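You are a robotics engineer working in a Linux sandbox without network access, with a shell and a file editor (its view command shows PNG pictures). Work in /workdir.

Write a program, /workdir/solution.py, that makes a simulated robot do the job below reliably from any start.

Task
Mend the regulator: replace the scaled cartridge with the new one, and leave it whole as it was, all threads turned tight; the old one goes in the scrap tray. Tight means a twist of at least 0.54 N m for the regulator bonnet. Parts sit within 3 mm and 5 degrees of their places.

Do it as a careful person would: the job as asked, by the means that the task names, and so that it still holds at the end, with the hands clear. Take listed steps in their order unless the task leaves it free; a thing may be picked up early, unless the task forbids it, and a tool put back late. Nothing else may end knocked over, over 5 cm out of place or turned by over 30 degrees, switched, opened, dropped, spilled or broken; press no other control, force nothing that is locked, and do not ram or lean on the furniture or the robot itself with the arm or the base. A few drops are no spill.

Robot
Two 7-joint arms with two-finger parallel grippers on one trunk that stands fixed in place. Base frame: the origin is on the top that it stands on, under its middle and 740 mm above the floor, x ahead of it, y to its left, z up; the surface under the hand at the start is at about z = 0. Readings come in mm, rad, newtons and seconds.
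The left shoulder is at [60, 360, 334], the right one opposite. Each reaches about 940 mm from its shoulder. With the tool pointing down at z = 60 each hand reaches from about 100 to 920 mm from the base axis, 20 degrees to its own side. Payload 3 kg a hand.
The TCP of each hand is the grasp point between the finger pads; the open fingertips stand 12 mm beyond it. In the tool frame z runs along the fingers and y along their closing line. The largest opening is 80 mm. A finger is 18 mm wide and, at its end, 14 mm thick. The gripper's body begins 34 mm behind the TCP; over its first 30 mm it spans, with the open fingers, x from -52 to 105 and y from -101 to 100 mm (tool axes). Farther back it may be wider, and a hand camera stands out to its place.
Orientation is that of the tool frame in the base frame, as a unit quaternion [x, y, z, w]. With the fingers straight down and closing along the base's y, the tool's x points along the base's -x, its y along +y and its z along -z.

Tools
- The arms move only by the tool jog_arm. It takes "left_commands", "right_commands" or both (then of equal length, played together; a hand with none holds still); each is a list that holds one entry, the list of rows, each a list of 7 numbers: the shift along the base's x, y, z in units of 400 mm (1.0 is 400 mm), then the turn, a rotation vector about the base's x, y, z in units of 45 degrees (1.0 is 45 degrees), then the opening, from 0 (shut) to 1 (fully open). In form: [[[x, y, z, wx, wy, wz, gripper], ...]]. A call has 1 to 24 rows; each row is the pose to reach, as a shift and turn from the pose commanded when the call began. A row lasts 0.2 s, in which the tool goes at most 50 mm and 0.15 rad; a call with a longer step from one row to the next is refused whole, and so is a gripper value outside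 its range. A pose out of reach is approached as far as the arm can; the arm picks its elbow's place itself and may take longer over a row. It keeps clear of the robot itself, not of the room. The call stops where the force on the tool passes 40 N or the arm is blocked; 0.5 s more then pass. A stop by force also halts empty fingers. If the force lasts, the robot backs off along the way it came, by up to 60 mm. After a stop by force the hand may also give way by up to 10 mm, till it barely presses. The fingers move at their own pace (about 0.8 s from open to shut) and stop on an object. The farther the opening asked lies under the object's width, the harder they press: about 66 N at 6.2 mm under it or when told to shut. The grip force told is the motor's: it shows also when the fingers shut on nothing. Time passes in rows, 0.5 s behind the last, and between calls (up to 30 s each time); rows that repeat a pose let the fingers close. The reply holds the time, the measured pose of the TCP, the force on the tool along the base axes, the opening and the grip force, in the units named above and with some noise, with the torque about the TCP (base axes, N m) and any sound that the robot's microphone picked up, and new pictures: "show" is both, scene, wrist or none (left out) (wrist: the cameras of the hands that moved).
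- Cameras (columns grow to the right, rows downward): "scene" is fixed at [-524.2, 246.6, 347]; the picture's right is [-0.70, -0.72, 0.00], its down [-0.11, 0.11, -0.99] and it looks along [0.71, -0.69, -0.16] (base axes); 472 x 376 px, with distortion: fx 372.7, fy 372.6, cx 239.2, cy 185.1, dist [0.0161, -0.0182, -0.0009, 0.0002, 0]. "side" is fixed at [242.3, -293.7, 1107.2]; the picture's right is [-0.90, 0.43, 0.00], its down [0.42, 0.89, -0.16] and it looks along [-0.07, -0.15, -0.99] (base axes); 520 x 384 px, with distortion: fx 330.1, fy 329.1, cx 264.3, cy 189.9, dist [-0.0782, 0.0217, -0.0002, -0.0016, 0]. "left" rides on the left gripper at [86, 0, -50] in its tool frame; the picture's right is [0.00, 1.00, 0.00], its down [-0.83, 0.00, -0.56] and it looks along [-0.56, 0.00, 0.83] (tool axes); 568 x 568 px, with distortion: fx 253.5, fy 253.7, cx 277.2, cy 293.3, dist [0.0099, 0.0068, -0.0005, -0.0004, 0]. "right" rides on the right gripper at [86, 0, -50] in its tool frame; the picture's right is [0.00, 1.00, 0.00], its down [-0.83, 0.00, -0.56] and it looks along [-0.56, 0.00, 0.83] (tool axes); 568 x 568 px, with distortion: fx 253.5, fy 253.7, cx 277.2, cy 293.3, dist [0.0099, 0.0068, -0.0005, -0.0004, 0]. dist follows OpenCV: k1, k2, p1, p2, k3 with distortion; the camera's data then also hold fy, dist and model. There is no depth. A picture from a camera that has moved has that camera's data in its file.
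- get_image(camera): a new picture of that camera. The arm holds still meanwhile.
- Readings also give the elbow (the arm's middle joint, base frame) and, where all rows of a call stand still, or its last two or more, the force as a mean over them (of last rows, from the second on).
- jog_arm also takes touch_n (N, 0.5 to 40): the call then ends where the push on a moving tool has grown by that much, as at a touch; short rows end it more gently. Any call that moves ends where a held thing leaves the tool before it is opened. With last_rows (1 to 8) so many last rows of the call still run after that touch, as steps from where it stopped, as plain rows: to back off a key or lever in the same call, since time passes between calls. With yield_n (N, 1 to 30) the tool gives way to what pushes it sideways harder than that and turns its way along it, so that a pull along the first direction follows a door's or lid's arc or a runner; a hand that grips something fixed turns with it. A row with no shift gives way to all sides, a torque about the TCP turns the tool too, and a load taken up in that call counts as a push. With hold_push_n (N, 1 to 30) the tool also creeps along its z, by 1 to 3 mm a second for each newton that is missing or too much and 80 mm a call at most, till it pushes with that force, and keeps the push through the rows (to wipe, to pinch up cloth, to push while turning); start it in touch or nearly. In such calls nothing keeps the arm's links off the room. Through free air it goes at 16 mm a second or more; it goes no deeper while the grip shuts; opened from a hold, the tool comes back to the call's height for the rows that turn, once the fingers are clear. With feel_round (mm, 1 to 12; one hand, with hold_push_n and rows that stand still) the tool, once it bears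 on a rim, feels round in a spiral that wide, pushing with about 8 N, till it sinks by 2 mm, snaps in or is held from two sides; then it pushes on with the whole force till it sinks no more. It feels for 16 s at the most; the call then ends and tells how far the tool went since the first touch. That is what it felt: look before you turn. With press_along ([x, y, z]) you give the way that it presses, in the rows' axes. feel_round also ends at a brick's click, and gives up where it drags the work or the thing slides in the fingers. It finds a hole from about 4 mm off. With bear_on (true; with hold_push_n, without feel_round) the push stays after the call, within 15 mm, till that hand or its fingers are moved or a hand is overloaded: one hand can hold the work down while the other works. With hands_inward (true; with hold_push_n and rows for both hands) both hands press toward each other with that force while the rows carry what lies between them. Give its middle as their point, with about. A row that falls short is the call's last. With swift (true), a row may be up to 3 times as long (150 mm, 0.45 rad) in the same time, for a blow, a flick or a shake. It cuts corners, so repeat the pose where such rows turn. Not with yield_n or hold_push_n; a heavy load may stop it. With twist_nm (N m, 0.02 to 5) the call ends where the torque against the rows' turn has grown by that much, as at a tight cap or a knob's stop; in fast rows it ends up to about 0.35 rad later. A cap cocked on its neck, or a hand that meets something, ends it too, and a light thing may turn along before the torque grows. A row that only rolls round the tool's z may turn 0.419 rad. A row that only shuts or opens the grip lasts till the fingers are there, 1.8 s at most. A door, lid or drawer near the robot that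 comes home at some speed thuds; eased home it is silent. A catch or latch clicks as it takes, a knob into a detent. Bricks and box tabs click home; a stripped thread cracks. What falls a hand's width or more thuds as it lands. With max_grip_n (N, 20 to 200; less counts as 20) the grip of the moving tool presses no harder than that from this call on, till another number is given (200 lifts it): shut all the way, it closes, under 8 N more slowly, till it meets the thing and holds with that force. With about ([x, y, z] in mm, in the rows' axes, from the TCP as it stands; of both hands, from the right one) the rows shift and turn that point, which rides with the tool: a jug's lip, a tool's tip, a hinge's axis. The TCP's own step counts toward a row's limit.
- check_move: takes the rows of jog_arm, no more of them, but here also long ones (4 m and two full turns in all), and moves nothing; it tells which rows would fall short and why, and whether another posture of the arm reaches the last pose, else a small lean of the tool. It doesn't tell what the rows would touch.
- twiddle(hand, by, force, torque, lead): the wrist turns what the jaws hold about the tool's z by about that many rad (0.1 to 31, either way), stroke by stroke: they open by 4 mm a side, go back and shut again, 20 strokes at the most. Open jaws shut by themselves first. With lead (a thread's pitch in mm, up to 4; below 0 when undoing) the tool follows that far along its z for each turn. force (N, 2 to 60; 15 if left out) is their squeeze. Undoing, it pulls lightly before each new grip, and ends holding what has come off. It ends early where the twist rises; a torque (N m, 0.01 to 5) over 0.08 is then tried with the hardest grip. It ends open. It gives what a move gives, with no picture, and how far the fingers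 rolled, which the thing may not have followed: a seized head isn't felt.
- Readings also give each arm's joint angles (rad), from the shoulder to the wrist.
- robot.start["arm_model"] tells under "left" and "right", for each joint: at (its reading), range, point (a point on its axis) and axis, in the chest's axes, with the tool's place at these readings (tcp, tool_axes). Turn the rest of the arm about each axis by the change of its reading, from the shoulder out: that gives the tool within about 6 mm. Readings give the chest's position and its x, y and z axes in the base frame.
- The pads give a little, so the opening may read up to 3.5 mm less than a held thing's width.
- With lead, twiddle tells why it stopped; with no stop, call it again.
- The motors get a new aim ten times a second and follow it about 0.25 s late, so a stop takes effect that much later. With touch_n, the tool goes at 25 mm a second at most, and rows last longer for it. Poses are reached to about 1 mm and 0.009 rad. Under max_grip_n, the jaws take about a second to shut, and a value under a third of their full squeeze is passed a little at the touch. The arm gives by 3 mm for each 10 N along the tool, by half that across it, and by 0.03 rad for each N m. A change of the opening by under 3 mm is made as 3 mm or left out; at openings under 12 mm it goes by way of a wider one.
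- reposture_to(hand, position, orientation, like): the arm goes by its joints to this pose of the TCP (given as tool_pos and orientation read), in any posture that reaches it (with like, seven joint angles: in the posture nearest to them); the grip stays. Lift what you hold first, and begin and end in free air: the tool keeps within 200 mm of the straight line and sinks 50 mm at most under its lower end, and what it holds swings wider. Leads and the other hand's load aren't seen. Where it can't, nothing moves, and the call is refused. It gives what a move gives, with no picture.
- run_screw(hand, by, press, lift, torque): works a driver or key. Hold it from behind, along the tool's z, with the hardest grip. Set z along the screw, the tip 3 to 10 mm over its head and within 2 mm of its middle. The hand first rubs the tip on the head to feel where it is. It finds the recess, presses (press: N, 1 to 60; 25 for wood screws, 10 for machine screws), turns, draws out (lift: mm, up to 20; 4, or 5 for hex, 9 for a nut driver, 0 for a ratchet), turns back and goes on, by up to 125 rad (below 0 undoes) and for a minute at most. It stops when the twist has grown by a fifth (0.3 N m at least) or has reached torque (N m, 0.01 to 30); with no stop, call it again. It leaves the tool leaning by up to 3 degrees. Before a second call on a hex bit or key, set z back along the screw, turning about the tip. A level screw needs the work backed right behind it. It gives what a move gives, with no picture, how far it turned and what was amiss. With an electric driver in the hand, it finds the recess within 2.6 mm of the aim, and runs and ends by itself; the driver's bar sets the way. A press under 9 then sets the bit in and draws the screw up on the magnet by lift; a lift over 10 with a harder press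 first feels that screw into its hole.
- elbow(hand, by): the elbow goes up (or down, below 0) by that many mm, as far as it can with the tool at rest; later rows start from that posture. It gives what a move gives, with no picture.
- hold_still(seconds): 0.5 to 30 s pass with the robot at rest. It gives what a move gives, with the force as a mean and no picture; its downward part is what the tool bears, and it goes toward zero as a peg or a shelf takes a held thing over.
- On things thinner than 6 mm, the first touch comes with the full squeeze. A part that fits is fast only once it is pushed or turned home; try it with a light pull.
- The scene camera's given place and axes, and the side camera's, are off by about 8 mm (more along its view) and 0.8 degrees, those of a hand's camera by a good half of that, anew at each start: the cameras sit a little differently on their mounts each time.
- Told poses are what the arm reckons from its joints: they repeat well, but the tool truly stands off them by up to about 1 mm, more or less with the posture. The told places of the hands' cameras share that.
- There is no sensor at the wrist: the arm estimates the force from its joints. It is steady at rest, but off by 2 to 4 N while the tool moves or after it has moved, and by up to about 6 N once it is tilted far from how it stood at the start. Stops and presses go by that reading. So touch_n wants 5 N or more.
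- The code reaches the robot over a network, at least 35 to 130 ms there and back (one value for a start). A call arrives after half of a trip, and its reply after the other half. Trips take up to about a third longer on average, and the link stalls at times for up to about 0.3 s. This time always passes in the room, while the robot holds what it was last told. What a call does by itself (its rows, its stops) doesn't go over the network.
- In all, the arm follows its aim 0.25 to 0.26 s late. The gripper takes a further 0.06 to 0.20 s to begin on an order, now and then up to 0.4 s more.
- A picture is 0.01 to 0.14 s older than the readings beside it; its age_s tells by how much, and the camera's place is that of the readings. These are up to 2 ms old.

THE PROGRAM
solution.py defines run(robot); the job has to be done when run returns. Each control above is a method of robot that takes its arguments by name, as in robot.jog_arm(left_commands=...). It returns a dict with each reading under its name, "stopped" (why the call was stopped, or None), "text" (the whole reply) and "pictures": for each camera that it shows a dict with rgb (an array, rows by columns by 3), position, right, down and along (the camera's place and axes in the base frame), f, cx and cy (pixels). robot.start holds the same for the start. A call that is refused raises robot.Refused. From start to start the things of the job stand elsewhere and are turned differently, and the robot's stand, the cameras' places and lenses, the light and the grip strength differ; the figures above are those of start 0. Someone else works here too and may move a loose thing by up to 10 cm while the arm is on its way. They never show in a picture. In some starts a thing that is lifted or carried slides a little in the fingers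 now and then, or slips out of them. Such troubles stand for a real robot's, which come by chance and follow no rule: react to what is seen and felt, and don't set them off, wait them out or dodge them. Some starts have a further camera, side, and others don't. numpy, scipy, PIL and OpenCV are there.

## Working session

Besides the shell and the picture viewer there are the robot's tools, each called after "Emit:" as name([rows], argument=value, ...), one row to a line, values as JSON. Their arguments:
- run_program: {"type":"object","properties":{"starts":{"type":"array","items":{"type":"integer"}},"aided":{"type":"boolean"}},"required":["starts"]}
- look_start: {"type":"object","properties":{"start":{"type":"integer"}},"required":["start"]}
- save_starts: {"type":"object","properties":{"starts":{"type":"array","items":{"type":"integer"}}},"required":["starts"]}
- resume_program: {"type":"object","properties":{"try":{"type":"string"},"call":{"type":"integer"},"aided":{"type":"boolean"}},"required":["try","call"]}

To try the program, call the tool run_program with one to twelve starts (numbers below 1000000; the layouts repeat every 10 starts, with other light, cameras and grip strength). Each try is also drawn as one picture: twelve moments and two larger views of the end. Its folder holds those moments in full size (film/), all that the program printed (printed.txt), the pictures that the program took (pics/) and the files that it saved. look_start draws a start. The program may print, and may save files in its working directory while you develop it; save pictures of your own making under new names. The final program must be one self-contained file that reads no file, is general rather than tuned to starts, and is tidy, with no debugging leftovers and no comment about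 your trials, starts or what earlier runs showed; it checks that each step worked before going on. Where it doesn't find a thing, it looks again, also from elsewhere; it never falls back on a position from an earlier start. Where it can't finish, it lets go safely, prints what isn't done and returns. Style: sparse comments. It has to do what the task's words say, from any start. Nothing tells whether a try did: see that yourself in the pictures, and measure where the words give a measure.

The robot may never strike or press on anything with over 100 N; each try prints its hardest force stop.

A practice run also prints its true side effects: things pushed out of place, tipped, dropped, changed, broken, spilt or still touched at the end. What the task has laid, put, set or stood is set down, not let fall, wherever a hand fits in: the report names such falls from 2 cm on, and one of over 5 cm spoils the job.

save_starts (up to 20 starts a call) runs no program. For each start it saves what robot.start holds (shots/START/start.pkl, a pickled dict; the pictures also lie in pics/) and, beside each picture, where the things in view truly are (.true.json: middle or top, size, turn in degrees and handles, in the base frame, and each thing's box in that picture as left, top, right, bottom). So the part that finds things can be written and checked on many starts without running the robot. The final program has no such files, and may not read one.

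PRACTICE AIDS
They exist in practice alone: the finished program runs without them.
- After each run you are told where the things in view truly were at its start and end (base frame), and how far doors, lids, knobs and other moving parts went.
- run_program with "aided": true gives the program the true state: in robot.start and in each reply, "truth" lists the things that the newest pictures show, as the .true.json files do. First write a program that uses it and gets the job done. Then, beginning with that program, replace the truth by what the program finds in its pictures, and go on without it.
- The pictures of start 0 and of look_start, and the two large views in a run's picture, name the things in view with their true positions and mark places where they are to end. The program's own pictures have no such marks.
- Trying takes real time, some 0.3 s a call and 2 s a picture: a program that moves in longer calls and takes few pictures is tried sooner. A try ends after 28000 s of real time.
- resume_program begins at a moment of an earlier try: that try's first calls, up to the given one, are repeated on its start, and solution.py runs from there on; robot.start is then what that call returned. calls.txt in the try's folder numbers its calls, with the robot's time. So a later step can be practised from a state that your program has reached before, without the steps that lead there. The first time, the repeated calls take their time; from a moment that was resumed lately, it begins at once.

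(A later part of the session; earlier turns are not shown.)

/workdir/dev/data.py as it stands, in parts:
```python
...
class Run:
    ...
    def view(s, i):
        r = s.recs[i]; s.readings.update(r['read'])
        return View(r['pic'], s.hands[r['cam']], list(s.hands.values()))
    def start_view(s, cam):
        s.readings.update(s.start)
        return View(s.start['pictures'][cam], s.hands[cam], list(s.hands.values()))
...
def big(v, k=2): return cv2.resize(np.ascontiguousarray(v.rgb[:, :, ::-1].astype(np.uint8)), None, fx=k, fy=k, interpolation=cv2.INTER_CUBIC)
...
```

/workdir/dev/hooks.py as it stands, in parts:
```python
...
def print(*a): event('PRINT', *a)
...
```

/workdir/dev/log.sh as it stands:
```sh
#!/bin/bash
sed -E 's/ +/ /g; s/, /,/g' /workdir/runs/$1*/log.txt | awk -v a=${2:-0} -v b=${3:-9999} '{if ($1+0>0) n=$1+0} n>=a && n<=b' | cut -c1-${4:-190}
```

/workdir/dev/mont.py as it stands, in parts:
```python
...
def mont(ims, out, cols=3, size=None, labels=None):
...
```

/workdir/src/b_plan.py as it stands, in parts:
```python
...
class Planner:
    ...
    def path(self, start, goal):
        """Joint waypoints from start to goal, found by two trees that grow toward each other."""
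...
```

```bash
cd /workdir; dev/log.sh 011_start31 0 999 170 | head -230
```

```text
1 survey>go r t2 [419.5,-501.3,439.8] y0.1 F [-1.3,1.3,0.0] T 0.05 g 80.0 
2 survey r t4 [419.9,-501.4,439.4] y90.0 F [-2.4,1.0,0.5] T -0.02 g 80.0 
3 survey PIC p01 
4 survey r t6 [419.7,-501.0,439.7] y-180.0 F [-0.8,1.0,-0.2] T 0.11 g 80.0 
5 survey PIC p02 
6 survey>go l t8 [480.4,-102.6,440.0] y-0.0 F [1.5,1.0,0.6] T 0.04 g 80.0 
7 survey l t10 [480.4,-102.6,439.9] y-90.3 F [2.7,-0.3,-2.7] T 0.0 g 80.0 
8 survey PIC p03 
9 survey l t12 [480.0,-102.8,440.2] y179.8 F [1.2,0.7,-1.1] T 0.1 g 80.0 
10 survey PIC p04 
11 unscrew>reach_into_regulator l t17 cpu3.9 [479.9,-102.9,440.2] y-180.0 F [1.3,0.7,-1.0] T 0.1 g 54.0 
12 nscrew>reach_into_regulator>visit>travel l t18 [402.9,-146.7,323.7] y171.1 F [1.5,-1.2,-0.9] T -0.01 g 54.0 dev 0.01 
13 nscrew>reach_into_regulator>visit>travel l t20 [300.7,-149.9,215.0] y161.1 F [1.6,0.2,-0.6] T 0.17 g 54.0 dev 0.02 
14 unscrew>reach_into_regulator>calibrate l t21 [300.8,-149.9,215.1] y161.1 F [1.7,0.2,-0.7] T 0.17 g 80.0 
15 nscrew>reach_into_regulator>calibrate>go l t24 [301.2,-149.5,215.0] y103.8 F [1.1,0.4,-1.4] T -0.06 g 80.0 
16 unscrew>reach_into_regulator>calibrate PIC p05 
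17 nscrew>reach_into_regulator>calibrate>go l t28 [301.2,-149.8,215.2] y-141.6 F [1.9,0.1,-0.3] T -0.1 g 80.0 
18 unscrew>reach_into_regulator>calibrate PIC p06 
19 nscrew>reach_into_regulator>calibrate>go l t30 [300.6,-149.9,214.7] y161.0 F [1.8,0.6,0.3] T 0.02 g 80.0 
20 unscrew>reach_into_regulator>calibrate PIC p07 
21 unscrew>reach_into_regulator>calibrate l t32 [300.5,-150.0,214.7] y161.0 F [1.8,0.6,0.3] T 0.01 g 54.0 
22 unscrew>reach_into_regulator>descend>go l t33 [300.5,-149.8,169.3] y161.0 F [0.5,-1.1,-2.9] T 0.29 g 54.0 
23 unscrew>reach_into_regulator>feel l t36 [301.2,-149.9,119.5] y161.0 F [-0.3,-1.2,-1.7] T 0.01 g 54.0 
24 unscrew>swing>go l t38 [301.1,-149.8,119.6] y-153.0 F [1.3,-0.2,-2.6] T 0.21 g 54.0 
25 unscrew>grip l t40 [301.1,-149.8,119.5] y-153.1 F [1.3,0.0,-2.5] T 0.21 g 33.6 [bonnet [-0. 0. 14.] t0] 
26 unscrew l t42 [301.1,-149.8,119.5] y-153.1 F [1.2,-0.2,-2.6] T 0.22 g 53.6 
27 unscrew>swing>go l t45 [301.0,-150.1,119.0] y115.1 F [-0.3,1.2,-2.1] T 0.05 g 53.6 
28 unscrew>grip l t46 [301.3,-149.9,119.0] y115.2 F [1.6,1.4,-2.4] T 0.04 g 33.6 [bonnet [-0. 0. 13.] t0] 
29 unscrew l t48 [301.3,-149.9,119.0] y115.2 F [-0.5,-0.9,-2.4] T 0.04 g 53.6 
30 unscrew>swing>go l t49 [301.5,-149.4,119.2] y86.6 F [0.3,-1.0,0.8] T 0.23 g 53.6 
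31 unscrew>grip l t51 [301.2,-149.4,119.3] y86.7 F [-0.8,-0.5,0.8] T 0.18 g 33.6 [bonnet [ 1. 0. 13.] t0] 
32 unscrew l t57 [300.9,-149.8,120.0] y-152.2 F [1.0,0.2,-5.5] T 0.09 g 33.6 [bonnet [-0. 0. 14.] t0] 
33 unscrew l t59 [301.0,-150.0,120.4] y-124.3 F [-0.8,-2.2,-4.7] T 0.0 g 33.6 [bonnet [-0. 0. 14.] t0] 
34 unscrew l t61 [300.8,-150.2,119.1] y-124.3 F [-0.4,0.0,-1.5] T 0.09 g 53.6 
35 unscrew>swing>go l t66 [301.1,-149.7,122.1] y86.6 F [1.3,1.3,-2.8] T 0.03 g 53.6 
36 unscrew>grip l t68 [301.1,-149.8,122.2] y86.7 F [1.4,1.2,-2.6] T 0.03 g 33.6 [bonnet [ 0. 0. 16.] t0] 
37 unscrew l t71 [301.0,-150.0,123.0] y-124.2 F [0.3,-2.7,-4.2] T 0.16 g 33.6 [bonnet [-0. -0. 16.] t0] 
38 unscrew l t72 [301.1,-150.0,125.2] y-124.2 F [-0.1,-1.0,-0.2] T 0.09 g 53.6 
39 unscrew>swing>go l t77 [301.1,-149.6,120.8] y86.4 F [2.2,-1.3,-0.6] T 0.22 g 53.6 
40 unscrew>grip l t78 [301.0,-149.5,121.7] y86.5 F [1.2,-1.5,-1.4] T 0.18 g 33.6 [bonnet [ 1. 0. 15.] t0] 
41 unscrew l t81 [300.8,-150.1,122.4] y-124.3 F [0.1,-0.4,-6.1] T -0.06 g 33.6 [bonnet [ 0. 0. 14.] t0] 
42 unscrew l t83 [300.9,-150.0,123.4] y-124.3 F [1.5,0.3,-1.2] T -0.08 g 53.6 
43 unscrew>swing>go l t87 [301.4,-149.8,122.3] y86.6 F [0.9,-1.0,-1.6] T 0.06 g 53.6 
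44 unscrew>grip l t89 [301.1,-149.8,122.4] y86.6 F [-1.6,-0.7,-1.1] T 0.05 g 33.6 [bonnet [ 0. 0. 14.] t0] 
45 unscrew l t93 [301.0,-149.9,123.0] y-124.5 F [1.8,-1.4,-4.2] T 0.22 g 33.6 [bonnet [-0. 0. 14.] t0] 
46 unscrew l t95 [300.9,-150.0,125.0] y-124.5 F [2.9,0.1,-0.5] T 0.24 g 53.6 
47 unscrew>swing>go l t100 [301.0,-149.4,123.4] y86.4 F [0.9,2.0,-0.8] T 0.03 g 53.6 
48 unscrew>grip l t101 [301.2,-149.2,123.3] y86.5 F [0.3,2.6,-1.1] T 0.03 g 33.6 [bonnet [ 1. 0. 14.] t0] 
49 unscrew l t104 [300.7,-150.4,124.2] y-124.3 F [0.1,-3.9,-5.6] T -0.02 g 33.6 [bonnet [ 1. 0. 14.] t0] 
50 unscrew l t106 [300.7,-150.4,124.1] y-124.3 F [0.4,-0.3,-2.4] T 0.08 g 33.6 [bonnet [ 0. 0. 14.] t0] STOP
51 unscrew l t107 [301.3,-149.6,124.1] y-124.5 F [-0.1,0.4,-2.1] T 0.04 g 53.6 
52 unscrew>swing>go l t112 [301.4,-149.3,124.2] y86.2 F [1.5,-1.2,0.5] T -0.09 g 53.6 
53 unscrew>grip l t113 [301.2,-149.2,124.1] y86.3 F [-0.3,-1.6,0.3] T -0.12 g 33.6 [bonnet [ 1. 0. 14.] t0] 
54 unscrew l t116 [300.6,-150.4,125.0] y-124.5 F [0.5,-5.8,-5.3] T 0.06 g 33.6 [bonnet [ 1. 0. 14.] t0] 
55 unscrew l t118 [300.6,-150.4,125.0] y-124.5 F [0.7,-2.7,-2.6] T 0.1 g 33.6 [bonnet [ 1. 0. 14.] t0] STOP
56 unscrew l t119 [301.8,-148.8,124.9] y-124.5 F [2.0,-0.9,0.3] T 0.11 g 53.6 
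57 unscrew>swing>go l t124 [301.8,-149.5,124.8] y86.5 F [0.6,0.3,-2.5] T 0.0 g 53.6 
58 unscrew>grip l t126 [300.9,-149.5,124.9] y86.5 F [-3.1,0.9,0.4] T -0.05 g 33.6 [bonnet [ 1. -0. 14.] t0] 
59 unscrew l t128 [301.0,-150.0,125.4] y-124.3 F [0.0,-3.3,-3.9] T -0.12 g 33.6 [bonnet [ 0. -0. 14.] t0] 
60 unscrew l t130 [301.0,-150.0,125.4] y-124.1 F [0.8,-3.1,-1.8] T -0.07 g 33.6 [bonnet [ 0. -0. 14.] t0] STOP
61 unscrew l t132 [301.5,-149.3,125.5] y-124.6 F [0.8,0.1,-2.0] T -0.09 g 53.6 
62 unscrew>swing>go l t136 [301.4,-148.9,125.5] y86.2 F [3.1,1.1,-2.4] T 0.16 g 53.6 
63 unscrew>grip l t138 [301.2,-148.9,125.4] y86.1 F [-0.3,2.0,-1.3] T 0.18 g 33.6 [bonnet [ 1. 0. 14.] t0] 
64 unscrew l t141 [301.7,-149.3,127.3] y-124.9 F [-0.7,-1.8,-3.2] T 0.16 g 33.6 [bonnet [ 0. 0. 14.] t2] 
65 unscrew l t143 [301.9,-148.8,139.8] y-125.0 F [1.8,-0.2,-4.4] T -0.12 g 33.6 [bonnet [ 1. -0. 15.] t2] 
66 unscrew>swing_up>rise>go l t145 [301.6,-149.4,215.6] y-124.9 F [1.6,-0.6,-4.2] T -0.06 g 34.0 [bonnet [ 1. 0. 15.] t2] 
67 park>visit>travel l t147 [340.2,-191.4,222.0] y-73.0 F [0.5,1.6,-2.4] T 0.07 g 34.0 dev 0.02 [bonnet [ 0. 0. 14.] t2] 
68 park>visit>travel l t149 [380.9,-224.4,220.3] y-20.5 F [2.2,1.9,-3.4] T 0.14 g 34.0 dev 0.03 [bonnet [ 1. 0. 14.] t1] 
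69 park>visit>travel l t151 [421.6,-249.7,214.3] y32.3 F [1.7,0.3,-1.6] T 0.12 g 34.0 dev 0.01 [bonnet [ 1. 0. 14.] t1] 
70 park PIC p08 
71 park>set_down>descend>go l t153 [421.0,-249.4,80.1] y32.2 F [0.3,-0.8,-0.7] T 0.08 g 34.0 [bonnet [ 0. -0. 14.] t1] 
72 park>set_down>feel l t156 [421.0,-250.6,55.9] y32.2 F [0.6,-0.4,-1.7] T 0.1 g 34.0 [bonnet [ 0. -0. 14.] t1] STOP
73 park>set_down l t157 [421.0,-250.6,55.8] y32.2 F [0.5,-0.4,-0.5] T 0.1 g 54.0 
74 park>set_down>rise>go l t159 [420.5,-249.7,215.6] y32.2 F [0.9,-1.0,-1.5] T 0.19 g 54.0 
75 lift_spring>reach_into_regulator l t163 cpu2.1 [420.6,-249.7,215.2] y32.2 F [0.9,-1.0,-1.5] T 0.2 g 48.0 
76 spring>reach_into_regulator>visit>travel l t164 [359.9,-209.0,220.8] y25.0 F [0.0,1.3,-2.2] T 0.02 g 48.0 dev 0.03 
77 spring>reach_into_regulator>visit>travel l t165 [301.0,-149.7,214.8] y18.5 F [0.5,-0.9,0.1] T 0.11 g 48.0 dev 0.05 
78 t_spring>reach_into_regulator>descend>go l t167 [300.8,-149.8,142.4] y18.5 F [2.4,-0.4,-1.9] T 0.17 g 48.0 
79 lift_spring>reach_into_regulator>feel l t169 [300.7,-149.9,111.0] y18.5 F [2.2,1.4,-1.9] T 0.08 g 48.0 
80 lift_spring>grip l t171 [301.2,-149.5,111.2] y18.6 F [1.7,0.5,-1.4] T 0.09 g 25.2 [spring [ 0. 1. 12.] t0] 
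81 lift_spring>rise>go l t172 [300.5,-149.5,215.4] y18.5 F [0.2,1.1,-1.4] T 0.06 g 25.2 [spring [-1. 0. 11.] t0] 
82 park>visit>travel l t174 [353.8,-40.5,282.8] y-6.7 F [0.9,-0.3,-1.4] T 0.17 g 25.2 dev 0.00 [spring [ 0. -0. 12.] t12] 
83 park>visit>travel l t176 [359.6,58.3,287.7] y-33.1 F [1.1,-0.8,-4.2] T 0.17 g 25.2 dev 0.04 [spring [ 0. 0. 12.] t11] 
84 park>visit>travel l t177 [300.6,110.2,214.4] y-67.7 F [1.0,-0.6,1.5] T 0.09 g 25.2 dev 0.00 [spring [-0. 0. 11.] t0] 
85 park PIC p09 
86 park>set_down>descend>go l t179 [300.7,109.8,58.0] y-67.6 F [-0.4,-1.0,0.6] T 0.31 g 25.2 [spring [-1. -0. 12.] t0] 
!! 87 park>set_down>feel stopped in row 11 (left hand): the force on the tool passed its limit at 40 N (the readings are from after the stop); the commande
87 park>set_down>feel l t182 [300.3,109.9,33.1] y-67.6 F [1.9,0.4,-0.6] T 0.08 g 25.2 [spring [-0. 1. 12.] t0] STOP
88 park>set_down l t183 [300.3,109.9,33.1] y-67.6 F [1.5,0.4,-1.3] T 0.08 g 48.0 
89 park>set_down>rise>go l t185 [300.1,110.1,215.1] y-67.6 F [1.6,-1.2,-2.0] T -0.15 g 48.0 
90 scrap_old>reach_into_regulator r t188 cpu1.5 [419.7,-501.0,439.4] y179.8 F [-1.5,1.6,-0.8] T 0.04 g 44.0 
91 reach_into_regulator>visit>retire>travel l t190 [416.1,255.0,270.7] y-69.8 F [1.0,1.3,-1.4] T 0.0 g 48.0 dev 0.05 
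92 reach_into_regulator>visit>retire>travel l t192 [438.3,430.4,329.2] y-74.1 F [0.3,-0.7,-3.1] T -0.1 g 48.0 dev 0.03 
93 reach_into_regulator>visit>retire>travel l t194 [379.4,584.8,387.1] y-80.0 F [2.8,1.4,-1.2] T 0.1 g 48.0 dev 0.01 
94 reach_into_regulator>visit>retire>travel l t195 [270.2,687.8,440.3] y-87.3 F [1.1,-0.4,-1.5] T 0.1 g 48.0 dev 0.01 
95 ap_old>reach_into_regulator>visit>travel r t197 [402.6,-300.5,430.3] y160.0 F [-1.5,0.3,-0.3] T 0.05 g 44.0 dev 0.01 
96 ap_old>reach_into_regulator>visit>travel r t199 [350.4,-172.1,344.7] y132.3 F [-1.2,0.5,-0.8] T 0.07 g 44.0 dev 0.01 
97 ap_old>reach_into_regulator>visit>travel r t200 [301.2,-149.8,214.5] y96.3 F [-1.6,0.9,0.9] T 0.13 g 44.0 dev 0.05 
98 scrap_old>reach_into_regulator>calibrate r t202 [301.2,-149.7,214.6] y96.5 F [-1.6,0.9,0.9] T 0.13 g 80.0 
99 ap_old>reach_into_regulator>calibrate>go r t203 [301.2,-149.7,214.6] y96.5 F [-1.5,0.9,0.8] T 0.13 g 80.0 
100 scrap_old>reach_into_regulator>calibrate PIC p10 
101 scrap_old>reach_into_regulator>calibrate r t205 [301.2,-149.7,214.5] y96.5 F [-1.6,0.9,0.8] T 0.13 g 54.0 
102 crap_old>reach_into_regulator>descend>go r t206 [301.0,-150.0,116.3] y96.5 F [-1.1,0.7,0.9] T 0.15 g 54.0 
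103 scrap_old>reach_into_regulator>feel r t208 [301.2,-149.7,91.7] y96.5 F [-1.6,1.3,1.0] T 0.2 g 54.0 
104 scrap_old>grip r t210 [301.1,-149.8,91.6] y96.3 F [-2.5,1.0,1.5] T 0.12 g 14.8 [tridge [ 0. 0. 26.] t0] 
105 scrap_old r t214 [301.2,-150.0,141.6] y96.5 F [-1.9,0.7,-2.3] T -0.01 g 14.8 [tridge [ 0. 0. 26.] t0] 
106 scrap_old>rise>go r t216 [300.8,-149.7,215.5] y96.5 F [-2.4,0.6,-1.6] T 0.07 g 14.8 [tridge [ 0. -0. 25.] t0] 
107 scrap_old PIC p11 
108 scrap_old>visit>travel r t217 [313.7,-265.6,197.4] y63.1 F [-2.0,1.5,-0.1] T -0.03 g 14.8 dev 0.06 [tridge [-0. -0. 26.] t20] 
109 scrap_old>visit>travel r t219 [299.2,-340.3,205.7] y33.1 F [-4.0,0.9,0.9] T -0.2 g 14.8 dev 0.08 [tridge [ 0. 0. 25.] t39] 
110 scrap_old>visit>travel r t221 [290.1,-400.5,239.4] y10.1 F [-4.3,1.5,2.1] T -0.34 g 14.8 dev 0.09 [tridge [ 0. 1. 25.] t59] 
111 scrap_old>visit>travel r t222 [244.9,-538.6,212.6] y-34.5 F [-0.8,1.7,0.5] T -0.01 g 14.8 dev 0.11 [tridge [-0. -1. 26.] t29] 
112 scrap_old>visit>travel r t224 [114.1,-646.3,214.9] y-68.8 F [-1.4,0.8,-1.7] T 0.07 g 14.8 dev 0.14 [tridge [ 0. -0. 26.] t0] 
113 scrap_old>locate_tray PIC p12 
114 scrap_old>set_down>descend>go r t226 [115.3,-645.6,81.9] y-68.7 F [-2.5,1.3,-0.8] T 0.09 g 14.8 [tridge [-0. -1. 26.] t0] 
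115 scrap_old>set_down>feel r t228 [115.2,-645.7,57.8] y-68.6 F [-2.6,0.8,1.3] T 0.18 g 14.8 [tridge [-1. 1. 26.] t0] STOP
116 scrap_old>set_down r t230 [115.2,-645.7,57.7] y-68.6 F [-2.7,0.7,0.9] T 0.18 g 43.6 
117 scrap_old>set_down>rise>go r t232 [114.9,-645.5,215.5] y-68.7 F [-0.6,1.0,-0.7] T -0.03 g 43.6 
118 fit_new>pick l t234 [270.3,687.9,440.1] y-87.2 F [0.2,1.3,-1.5] T 0.14 g 44.0 
119 fit_new>pick>visit>retire>travel r t235 [229.2,-606.4,324.4] y-13.8 F [-1.6,0.7,-1.2] T 0.09 g 43.6 dev 0.01 
120 fit_new>pick>visit>retire>travel r t237 [259.3,-555.6,424.1] y35.6 F [-0.5,1.1,0.2] T -0.03 g 43.6 dev 0.10 
121 fit_new>pick>visit>retire>travel r t239 [241.7,-556.4,484.2] y79.3 F [-0.8,2.6,-1.5] T -0.01 g 43.6 dev 0.04 
122 fit_new>pick>visit>retire>travel r t240 [237.3,-613.9,486.9] y118.3 F [-1.6,2.0,0.3] T 0.05 g 43.6 dev 0.02 
123 fit_new>pick>visit>retire>travel r t242 [271.2,-688.7,440.1] y153.9 F [-2.0,2.2,0.0] T 0.22 g 43.6 dev 0.01 
124 fit_new>pick>visit>travel l t244 [478.7,446.7,395.6] y-62.2 F [-0.5,0.2,-4.2] T 0.04 g 44.0 dev 0.00 
125 fit_new>pick>visit>travel l t246 [454.1,121.4,307.8] y-38.0 F [-1.3,0.2,-0.3] T 0.05 g 44.0 dev 0.02 
126 fit_new>pick>visit>travel l t249 [193.6,-94.3,215.1] y-12.4 F [1.6,0.6,-2.1] T 0.14 g 44.0 dev 0.11 
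127 fit_new>pick>locate PIC p13 
!! 128 MOVED new cartridge [194.0,-94.0,28.0] [196. -32. 28.] 0
128 fit_new>pick>descend>go l t251 [193.7,-93.5,90.9] y-12.5 F [0.4,0.2,-1.2] T 0.15 g 44.0 
!! 129 MOVED new cartridge [196.0,-32.0,28.0] [197. -19. 29.] 3
129 fit_new>pick>locate PIC p14 
!! 130 MOVED new cartridge [197.0,-19.0,29.0] [197. -2. 28.] 0
130 fit_new>pick>rise>go l t252 [193.8,-94.1,215.1] y-12.4 F [1.5,0.9,-1.8] T 0.01 g 44.0 
131 fit_new>pick>visit>travel l t254 [197.3,-19.0,214.8] y-17.8 F [1.1,-0.6,-0.5] T -0.03 g 44.0 dev 0.01 
132 fit_new>pick>locate PIC p15 
133 fit_new>pick>rise>go l t255 [197.4,-19.2,214.7] y-17.7 F [1.1,-0.6,-0.5] T -0.04 g 44.0 
134 fit_new>pick>visit>travel l t257 [196.5,-1.9,214.9] y-21.0 F [2.4,-1.2,-0.7] T 0.05 g 44.0 dev 0.03 
135 fit_new>pick>locate PIC p16 
136 fit_new>pick>descend>go l t258 [196.6,-1.5,91.3] y-20.9 F [1.2,0.7,-0.2] T -0.03 g 44.0 
137 fit_new>pick>locate PIC p17 
138 fit_new>pick>go l t260 [196.8,-1.8,76.2] y-20.9 F [-0.3,-0.1,-1.8] T 0.09 g 44.0 
139 fit_new>pick>feel l t262 [197.1,-2.2,53.6] y-20.9 F [1.9,0.7,-0.5] T 0.07 g 44.0 
140 fit_new>pick>grip l t263 [197.2,-2.2,53.6] y-20.9 F [1.9,0.6,-0.5] T 0.07 g 14.4 [tridge [ 0. 0. 26.] t0] 
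141 fit_new>pick>rise>go l t265 [196.7,-1.2,215.0] y-20.9 F [0.8,0.4,-2.5] T -0.06 g 14.4 [tridge [-0. 0. 26.] t0] 
142 fit_new>visit>travel l t267 [301.7,-149.7,215.5] y4.6 F [-1.0,0.2,-2.8] T 0.02 g 14.4 dev 0.01 [tridge [-0. -0. 26.] t0] 
143 fit_new>fit>descend>go l t268 [301.2,-149.7,141.5] y4.6 F [0.1,-1.0,-1.4] T 0.02 g 14.4 [tridge [ 0. -0. 26.] t0] 
144 fit_new>fit PIC p18 
145 fit_new>fit>go l t269 [301.2,-149.7,141.7] y4.6 F [0.1,-1.0,-1.5] T 0.01 g 14.4 [tridge [ 0. -0. 26.] t0] 
146 fit_new>fit>feel l t274 [301.1,-150.5,96.0] y4.6 F [-2.4,4.7,17.7] T 0.18 g 14.4 [tridge [ 0. 1. 25.] t0] 
147 fit_new>fit>feel l t276 [301.1,-150.5,91.1] y4.5 F [-4.2,10.5,27.2] T 0.1 g 14.4 [tridge [ 0. 1. 25.] t0] 
148 fit_new l t278 [301.2,-150.4,91.0] y4.5 F [0.5,1.0,-1.9] T 0.11 g 44.4 
149 fit_new>rise>go l t280 [301.2,-149.3,215.1] y4.5 F [1.6,-0.2,-1.6] T 0.2 g 44.4 
150 fit_spring>pick l t282 [301.2,-149.3,214.8] y4.5 F [1.5,-0.2,-1.7] T 0.2 g 48.4 
151 fit_spring>pick>visit>travel l t284 [288.9,-33.4,263.6] y27.8 F [2.4,0.4,-1.7] T 0.11 g 48.4 dev 0.01 
152 fit_spring>pick>visit>travel l t285 [300.3,109.6,214.7] y58.3 F [1.4,-0.1,0.2] T 0.19 g 48.4 dev 0.02 
153 fit_spring>pick>locate PIC p19 
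154 fit_spring>pick>descend>go l t287 [301.3,109.5,76.9] y58.2 F [1.9,-0.8,0.0] T 0.02 g 48.4 
155 fit_spring>pick>locate PIC p20 
156 fit_spring>pick>go l t288 [300.9,109.5,62.5] y58.2 F [1.8,0.6,-1.6] T 0.1 g 48.4 
157 fit_spring>pick>feel l t291 [301.0,110.4,33.2] y58.2 F [1.6,0.3,-3.0] T 0.06 g 48.4 
158 fit_spring>pick>grip l t292 [300.9,110.4,33.3] y58.2 F [1.1,0.7,-2.9] T 0.07 g 24.8 [spring [ 0. -0. 12.] t0] 
159 fit_spring>pick>rise>go l t295 [300.6,109.3,215.5] y58.2 F [-0.6,0.5,-1.1] T -0.02 g 24.8 [spring [ 1. 0. 13.] t0] 
160 fit_spring>visit>travel l t297 [293.7,-27.2,239.5] y26.8 F [1.3,1.5,-1.9] T -0.12 g 24.8 dev 0.01 [spring [ 0. 0. 13.] t2] 
161 fit_spring>visit>travel l t298 [301.6,-149.7,215.0] y2.1 F [1.0,1.7,-2.6] T 0.14 g 24.8 dev 0.01 [spring [ 1. -0. 12.] t0] 
162 fit_spring>fit>descend>go l t300 [301.2,-149.2,139.5] y2.1 F [0.8,0.6,-2.0] T 0.06 g 24.8 [spring [ 0. 0. 13.] t0] 
163 fit_spring>fit PIC p21 
164 fit_spring>fit>go l t301 [301.3,-149.2,139.8] y2.1 F [0.8,0.5,-2.1] T 0.06 g 24.8 [spring [ 0. 0. 13.] t0] 
165 fit_spring>fit>feel l t304 [301.2,-149.9,111.3] y2.1 F [0.0,0.1,-1.0] T -0.04 g 24.8 [spring [ 0. -0. 12.] t0] STOP
166 fit_spring l t306 [301.2,-149.9,111.3] y2.1 F [-0.1,0.0,-1.5] T -0.05 g 47.6 
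167 fit_spring>rise>go l t307 [300.9,-149.5,214.8] y2.1 F [0.5,-0.6,-0.2] T 0.01 g 47.6 
168 fit_bonnet>pick l t309 [301.0,-149.6,214.6] y2.1 F [0.5,-0.6,-0.2] T 0.01 g 53.6 
169 fit_bonnet>pick>visit>travel l t310 [358.1,-211.5,226.9] y16.7 F [2.1,0.8,-1.8] T 0.18 g 53.6 dev 0.01 
170 fit_bonnet>pick>visit>travel l t312 [420.5,-250.2,214.7] y32.5 F [0.8,1.4,-1.5] T 0.08 g 53.6 dev 0.01 
171 fit_bonnet>pick>locate PIC p22 
172 fit_bonnet>pick>descend>go l t313 [420.9,-250.3,116.5] y32.5 F [2.5,0.0,-2.0] T 0.05 g 53.6 
173 fit_bonnet>pick>locate PIC p23 
174 fit_bonnet>pick>go l t314 [420.6,-250.2,101.8] y32.5 F [1.0,1.5,0.1] T 0.12 g 53.6 
175 fit_bonnet>pick>feel l t318 [421.0,-250.5,55.2] y32.5 F [-0.9,2.0,-1.3] T 0.11 g 53.6 
176 fit_bonnet>pick>grip l t319 [421.0,-250.4,55.2] y32.5 F [-1.2,2.4,-1.3] T 0.12 g 34.0 [bonnet [-0. 0. 14.] t0] 
177 fit_bonnet>pick>rise>go l t321 [421.1,-250.1,215.0] y32.5 F [2.0,-0.5,-1.8] T -0.05 g 34.0 [bonnet [ 0. 0. 14.] t0] 
178 fit_bonnet>visit>travel l t323 [385.0,-235.3,218.7] y-26.3 F [1.0,2.1,-3.9] T 0.03 g 34.0 dev 0.01 [bonnet [ 0. 0. 15.] t0] 
179 fit_bonnet>visit>travel l t325 [352.3,-212.6,219.7] y-84.8 F [1.1,-1.2,-3.4] T 0.11 g 34.0 dev 0.00 [bonnet [-0. -0. 15.] t1] 
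180 fit_bonnet>visit>travel l t328 [324.2,-183.7,218.7] y-142.2 F [1.0,-1.4,-1.9] T 0.01 g 34.0 dev 0.02 [bonnet [-0. 0. 15.] t0] 
181 fit_bonnet>visit>travel l t330 [300.6,-150.3,214.6] y161.1 F [0.8,-0.7,-1.9] T 0.0 g 34.0 dev 0.03 [bonnet [ 0. -0. 15.] t0] 
182 fit_bonnet>fit>descend>go l t331 [300.7,-149.8,157.5] y161.2 F [-0.6,1.5,-2.6] T 0.25 g 34.0 [bonnet [ 0. 0. 14.] t0] 
183 fit_bonnet>fit PIC p24 
184 fit_bonnet>fit>go l t332 [300.8,-149.8,157.6] y161.2 F [-0.8,1.9,-2.1] T 0.24 g 34.0 [bonnet [ 0. 0. 15.] t0] 
185 fit_bonnet>fit>feel l t336 [301.1,-149.9,126.3] y161.2 F [2.1,0.3,-1.7] T 0.1 g 34.0 [bonnet [-0. 0. 14.] t0] STOP
186 screw_on l t339 [301.0,-150.0,125.9] y86.5 F [2.5,2.2,-1.8] T 0.09 g 34.0 [bonnet [-0. 0. 15.] t0] 
187 screw_on l t340 [301.3,-150.0,125.0] y86.5 F [2.8,3.4,-1.0] T 0.12 g 54.0 
188 screw_on>swing>go l t345 [301.5,-149.7,125.5] y-124.5 F [1.0,-0.8,-0.9] T 0.11 g 54.0 
189 screw_on>grip l t346 [301.4,-149.5,125.5] y-124.5 F [1.3,0.0,-1.7] T 0.1 g 34.0 [bonnet [-1. -0. 15.] t0] 
190 screw_on l t351 [301.1,-150.1,125.0] y86.2 F [0.6,2.1,-1.0] T -0.15 g 34.0 [bonnet [-0. 0. 15.] t0] 
191 screw_on l t352 [301.7,-149.5,124.9] y86.2 F [0.3,1.1,-2.7] T -0.11 g 54.0 
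192 screw_on>swing>go l t357 [301.0,-149.1,125.0] y-124.7 F [1.9,-1.6,-1.6] T 0.12 g 54.0 
193 screw_on>grip l t359 [301.5,-149.4,124.9] y-124.7 F [2.1,-1.3,-1.1] T 0.12 g 34.0 [bonnet [-1. -0. 15.] t0] 
194 screw_on l t363 [301.3,-150.2,124.3] y86.2 F [-0.2,-1.8,0.1] T 0.08 g 34.0 [bonnet [-0. 0. 15.] t0] 
195 screw_on l t364 [301.3,-150.0,124.0] y86.7 F [0.5,-0.1,-1.6] T 0.1 g 54.0 
196 screw_on>swing>go l t369 [301.2,-149.9,124.7] y-124.5 F [1.0,-0.8,-0.8] T -0.03 g 54.0 
197 screw_on>grip l t371 [301.2,-149.9,124.7] y-124.5 F [0.6,-0.2,-1.0] T -0.03 g 34.0 [bonnet [-0. -0. 16.] t0] 
198 screw_on l t376 [301.1,-149.7,123.8] y86.5 F [1.7,2.9,1.5] T 0.12 g 34.0 [bonnet [ 0. 0. 15.] t0] 
199 screw_on l t378 [301.0,-149.8,122.8] y86.5 F [0.9,1.8,-2.3] T 0.14 g 54.0 
200 screw_on>swing>go l t382 [301.6,-149.4,123.4] y-124.6 F [1.2,0.3,-1.6] T 0.08 g 54.0 
201 screw_on>grip l t384 [301.5,-149.3,123.4] y-124.6 F [0.7,0.2,-1.0] T 0.08 g 34.0 [bonnet [-1. 0. 14.] t0] 
202 screw_on l t389 [301.3,-150.4,122.4] y86.3 F [0.4,-1.7,-1.3] T 0.01 g 34.0 [bonnet [-0. 0. 14.] t0] 
203 screw_on l t391 [301.5,-150.1,122.0] y86.3 F [1.8,0.9,-0.7] T 0.05 g 54.0 
204 screw_on>swing>go l t395 [301.5,-149.6,122.8] y-124.7 F [1.7,1.3,-0.8] T 0.2 g 54.0 
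205 screw_on>grip l t397 [301.3,-149.6,122.7] y-124.6 F [1.3,1.7,-1.2] T 0.18 g 34.0 [bonnet [-0. -0. 15.] t0] 
206 screw_on l t401 [301.0,-150.1,121.8] y86.1 F [1.7,-0.2,1.1] T -0.01 g 34.0 [bonnet [-0. -0. 15.] t0] 
207 screw_on l t403 [301.3,-150.2,120.9] y86.6 F [0.2,1.1,-1.7] T 0.02 g 54.0 
208 screw_on>swing>go l t407 [300.9,-150.4,122.0] y-124.6 F [0.7,0.0,-2.5] T 0.02 g 54.0 
209 screw_on>grip l t409 [301.4,-149.4,121.9] y-124.6 F [1.0,-0.1,-2.1] T 0.04 g 34.0 [bonnet [-1. -0. 15.] t0] 
210 screw_on l t414 [301.1,-150.6,121.2] y86.6 F [-0.5,-0.4,-0.5] T 0.17 g 34.0 [bonnet [-1. 0. 15.] t0] 
211 screw_on l t416 [301.5,-149.7,120.1] y86.5 F [-0.8,1.0,-2.4] T 0.18 g 54.0 
212 screw_on>swing>go l t420 [301.3,-149.9,121.1] y-124.7 F [3.0,-0.7,-1.9] T -0.01 g 54.0 
213 screw_on>grip l t422 [301.2,-149.8,121.1] y-124.8 F [1.9,-0.1,-1.4] T -0.04 g 34.0 [bonnet [-0. -0. 15.] t0] 
214 screw_on l t426 [301.2,-149.9,120.6] y145.2 F [2.6,3.2,-1.3] T -0.24 g 34.0 [bonnet [-0. 0. 15.] t0] STOP
215 screw_on l t427 [301.2,-149.9,120.6] y144.5 F [1.0,0.2,-0.8] T 0.44 g 34.0 [bonnet [-0. 0. 15.] t0] 
216 screw_on l t428 [301.1,-149.9,120.7] y142.1 F [2.0,-0.7,-2.1] T 0.46 g 34.0 [bonnet [ 0. 0. 15.] t0] 
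217 screw_on l t429 [301.1,-149.9,120.7] y139.9 F [2.3,1.3,-2.9] T 0.63 g 34.0 [bonnet [ 0. 0. 15.] t0] 
218 screw_on l t430 [301.1,-149.9,120.7] y137.9 F [1.6,0.4,-2.3] T 0.68 g 34.0 [bonnet [ 0. 0. 15.] t0] 
219 screw_on l t431 [301.1,-149.9,120.7] y136.0 F [0.5,0.6,-2.2] T 0.87 g 34.0 [bonnet [ 0. 0. 15.] t0] 
220 screw_on l t432 [301.1,-149.9,120.6] y134.4 F [1.8,0.0,-0.5] T 0.24 g 54.0 
221 screw_on>rise>go l t434 [300.8,-149.8,215.4] y134.4 F [2.3,-1.4,-1.8] T 0.15 g 54.0 
222 retire>travel l t435 [499.5,99.1,347.7] y165.8 F [1.1,-0.9,-3.7] T -0.15 g 54.0 dev 0.01 
223 retire>travel l t437 [497.4,465.1,423.9] y-137.5 F [-0.3,-2.8,-1.7] T 0.06 g 54.0 dev 0.02 
224 retire>travel l t439 [271.3,688.1,440.4] y-87.2 F [0.9,0.6,-1.5] T -0.01 g 54.0 dev 0.02 
```

```bash
cd /workdir; cat dev/lay.py dev/mont.py; python3 - <<'E'
import sys; sys.path.insert(0,'dev')
from data import *
r=Run('/workdir/runs/011_start31')
ims=[big(r.start_view(c),1) for c in ('right','left')]+[big(r.view(i),1) for i in range(4)]
mont(ims,'view/m1.png',3,568)
print(r.recs[0]['truth'])
E
```

```text
import numpy as np
LAY={0:((251,-200),(287,-401),(32,-604,-87),(517,-283,-71)),1:((301,-150),(194,-94),(115,-646,-89),(561,-161,-75)),2:((301,-200),(148,-189),(74,-704,-114),(495,-120,-80)),
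3:((301,50),(165,62),(116,-109,89),(583,70,-90)),4:((301,-150),(382,-282),(169,-615,-129),(557,-92,-82)),5:((301,150),(358,-70),(73,-172,-96),(506,62,-90)),6:((201,150),(293,193),(64,-172,-81),(518,69,-91)),
7:((99,-50),(246,-85),(346,278,72),(-170,-50,90)),8:((251,-200),(270,-399),(68,-679,-69),(460,-60,-69)),9:((251,-200),(266,-399),(-7,-605,-108),(502,-213,-97))}
def lay(s):
    r,c,t,l=LAY[s%10]
    return np.array([*r,0 if l[0]>r[0] else np.pi]), np.array(c,float), np.array([*t[:2],np.radians(t[2])]), np.array([*l[:2],np.radians(l[2]+90)])
import sys, cv2, numpy as np, pickle, os
def load(f):
    if f.endswith('.pkl'): return pickle.load(open(f,'rb'))['pic']['rgb'][:,:,::-1].copy()
    return cv2.imread(f)
def mont(ims, out, cols=3, size=None, labels=None):
    hs=max(i.shape[0] for i in ims); ws=max(i.shape[1] for i in ims)
    cells=[]
    for k,i in enumerate(ims):
        c=np.zeros((hs,ws,3),np.uint8); c[:i.shape[0],:i.shape[1]]=i
        if size: c=cv2.resize(c,(size,int(size*hs/ws)),interpolation=cv2.INTER_CUBIC if size>ws else cv2.INTER_AREA)
        if labels: cv2.putText(c,labels[k],(3,16),0,0.55,(0,255,255),1,cv2.LINE_AA)
        cells.append(c)
    while len(cells)%cols: cells.append(np.zeros_like(cells[0]))
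    cv2.imwrite(out,np.vstack([np.hstack(cells[i:i+cols]) for i in range(0,len(cells),cols)]))
if __name__=='__main__':
    out,cols,size=sys.argv[1],int(sys.argv[2]),int(sys.argv[3]); fs=sys.argv[4:]
    mont([load(f) for f in fs],out,cols,size or None,['/'.join(f.split('/')[-3:]).replace('/pics','')[-34:] for f in fs])
[{'name': 'new cartridge', 'centre': [194.0, -94.0, 28.0], 'size': [40.0, 40.0, 56.0], 'yaw': -177.0, 'tilt': 0, 'foot_top_z': [0.0, 56.0]}, {'name': 'regulator bonnet', 'centre': [301.0, -150.0, 106.0], 'size': [54.0, 54.0, 82.0], 'yaw': -90.0, 'tilt': 0, 'foot_top_z': [65.0, 147.0]}, {'name': 'scrap tray', 'top': [115.0, -646.0, 4.0], 'size': [120.0, 90.0], 'yaw': -89.0}, {'name': 'leaflet', 'centre': [561.0, -161.0, 133.0], 'size': [420.0, 193.0, 265.0], 'yaw': -75.0, 'tilt': 0, 'foot_top_z': [0.0, 265.0]}]
```

View /workdir/view/m1.png

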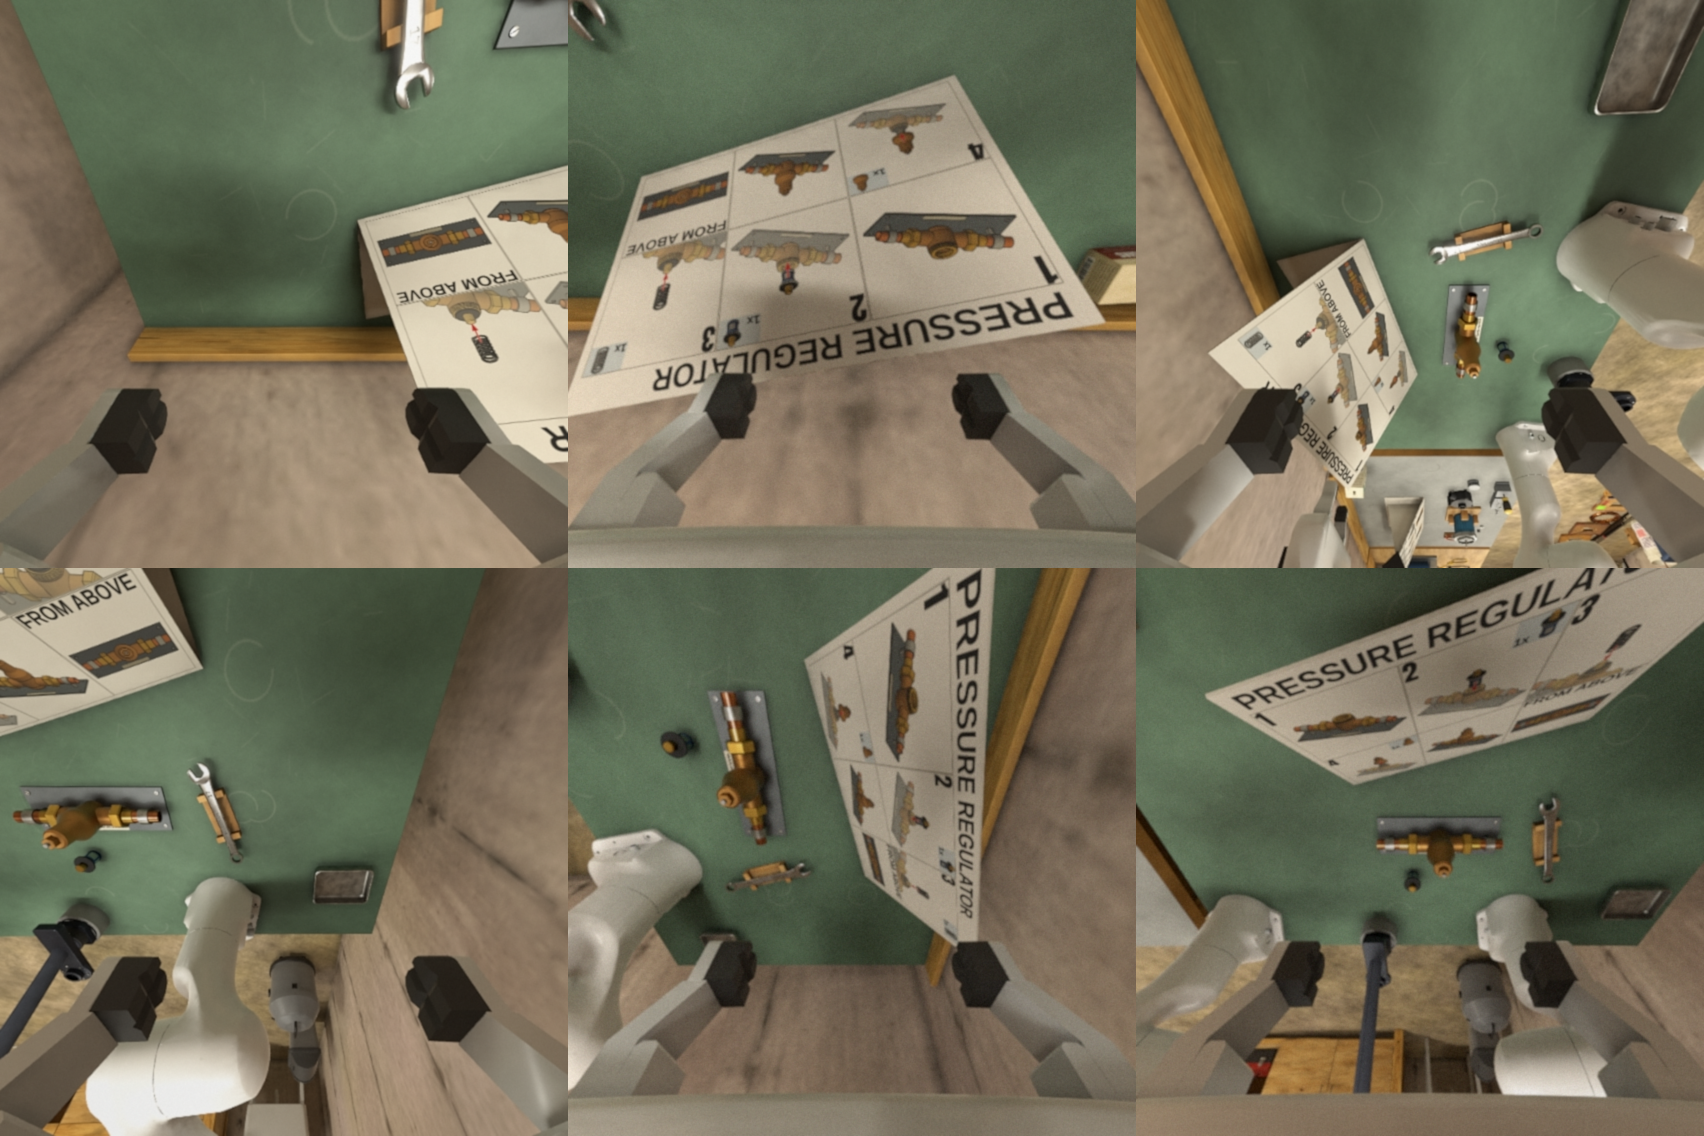

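```bash
cd /workdir; for r in runs/009* runs/011*; do echo $r $(grep -E '^[0-9]+ screw_on ' $r/log.txt | tail -9 | sed -E 's/.* y(-?[0-9.]+) F.* T (-?[0-9.]+) g ([0-9.]+).*/\1:\2:\3/' ); done; grep -h -E 'MOVED|SLID|left the|EXC' runs/011*/log.txt | cut -c1-150 | head -60; ls runs/011_start31 | head -40 | tr '\n' ' '
```

```text
runs/009_start0
runs/011_start22
runs/011_start23 113.7:0.12:33.9 113.7:0.11:54.2 159.3:-0.65:33.9 159.2:0.29:33.9 157.6:0.71:33.9 155.6:0.95:33.9 153.4:0.95:33.9 151.0:1.28:33.9 149.5:0.05:53.9
runs/011_start24
runs/011_start25
runs/011_start26 106.8:0.1:34.0 104.5:-0.08:34.0 104.5:-0.08:54.0 156.3:-0.65:33.9 156.2:0.61:33.9 154.5:0.89:33.9 152.3:0.98:33.9 150.1:1.15:33.9 148.6:0.19:53.9
runs/011_start27 -168.2:0.48:33.9 -170.5:0.75:33.9 -172.5:0.81:33.9 -174.8:0.9:33.9 -176.7:0.97:33.9 -179.1:0.88:33.9 178.6:0.93:33.9 177.1:1.48:33.9 174.6:0.0:54.1
runs/011_start28 126.1:0.5:34.4 124.1:0.59:34.2 121.8:0.5:34.2 119.1:0.53:34.0 116.9:0.7:34.0 115.0:0.76:34.0 113.1:0.75:34.0 111.0:0.91:34.0 111.0:0.03:54.0
runs/011_start29
runs/011_start30
runs/011_start31 86.6:0.17:34.0 86.5:0.18:54.0 145.2:-0.24:34.0 144.5:0.44:34.0 142.1:0.46:34.0 139.9:0.63:34.0 137.9:0.68:34.0 136.0:0.87:34.0 134.4:0.24:54.0
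runs/011_start33 167.3:-0.46:34.0 166.7:0.42:34.0 164.4:0.57:34.0 162.2:0.51:34.0 160.3:0.63:34.0 158.2:0.77:34.0 156.0:0.75:34.0 153.7:0.92:34.0 152.1:-0.02:54.1
runs/011_start37 -176.0:0.47:33.8 -178.1:0.51:33.8 179.5:0.57:33.8 177.5:0.76:33.8 175.4:0.7:33.8 173.1:0.78:33.8 171.1:0.71:33.9 168.7:0.91:33.9 167.1:-0.06:53.9
!! EXC Trouble('a place is out of the clear reach of the arm') ['run', 'run', 'run', 'park', 'visit']
!! 159 MOVED regulator bonnet [142.0, -149.0, 41.0] [ 110. -231.   41.] 0
!! EXC Trouble('a place is out of the clear reach of the arm') ['run', 'run', 'fit_bonnet', 'pick', 'visit']
!! 132 fit_new>visit>travel stopped (right hand): the held thing left the tool; the commanded pose is now the measured one
!! EXC Lost('the new cartridge slipped out of the fingers') ['visit', 'travel', '<genexpr>', 'step', 'call']
!! 121 MOVED new cartridge [270.0, -399.0, 28.0] [ 330. -379.   28.] 0
!! 122 MOVED new cartridge [330.0, -379.0, 28.0] [ 352. -372.   28.] 0
!! 123 MOVED new cartridge [352.0, -372.0, 28.0] [ 364. -367.   28.] 0
!! 115 scrap_old>visit>travel SLID scaled cartridge [-6.86  1.16 25.26] [-7.49  0.37 27.4 ] t 2
!! 152 visit>travel>go SLID new cartridge [-11.74   0.43  25.7 ] [-13.43   1.69  24.79] t 29
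!! EXC Trouble('the right arm did not keep to its path') ['run', 'run', 'fit_new', 'visit', 'travel']
!! 173 MOVED regulator bonnet [131.0, -120.0, 41.0] [ 120. -189.   41.] 0
!! EXC Trouble('a place is out of the clear reach of the arm') ['run', 'run', 'fit_bonnet', 'pick', 'visit']
!! 128 MOVED new cartridge [194.0, -94.0, 28.0] [196. -32.  28.] 0
!! 129 MOVED new cartridge [196.0, -32.0, 28.0] [197. -19.  29.] 3
!! 130 MOVED new cartridge [197.0, -19.0, 29.0] [197.  -2.  28.] 0
!! 168 MOVED regulator spring [239.0, -230.0, 21.0] [ 216. -280.   21.] 0
calls.txt film film.png log.txt p00.pkl p01.pkl p02.pkl p03.pkl p04.pkl p05.pkl p06.pkl p07.pkl p08.pkl p09.pkl p10.pkl p11.pkl p12.pkl p13.pkl p14.pkl p15.pkl p16.pkl p17.pkl p18.pkl p19.pkl p20.pkl p21.pkl p22.pkl p23.pkl p24.pkl pics printed.txt solution.py grep: runs/009_start0/log.txt: No such file or directory
```

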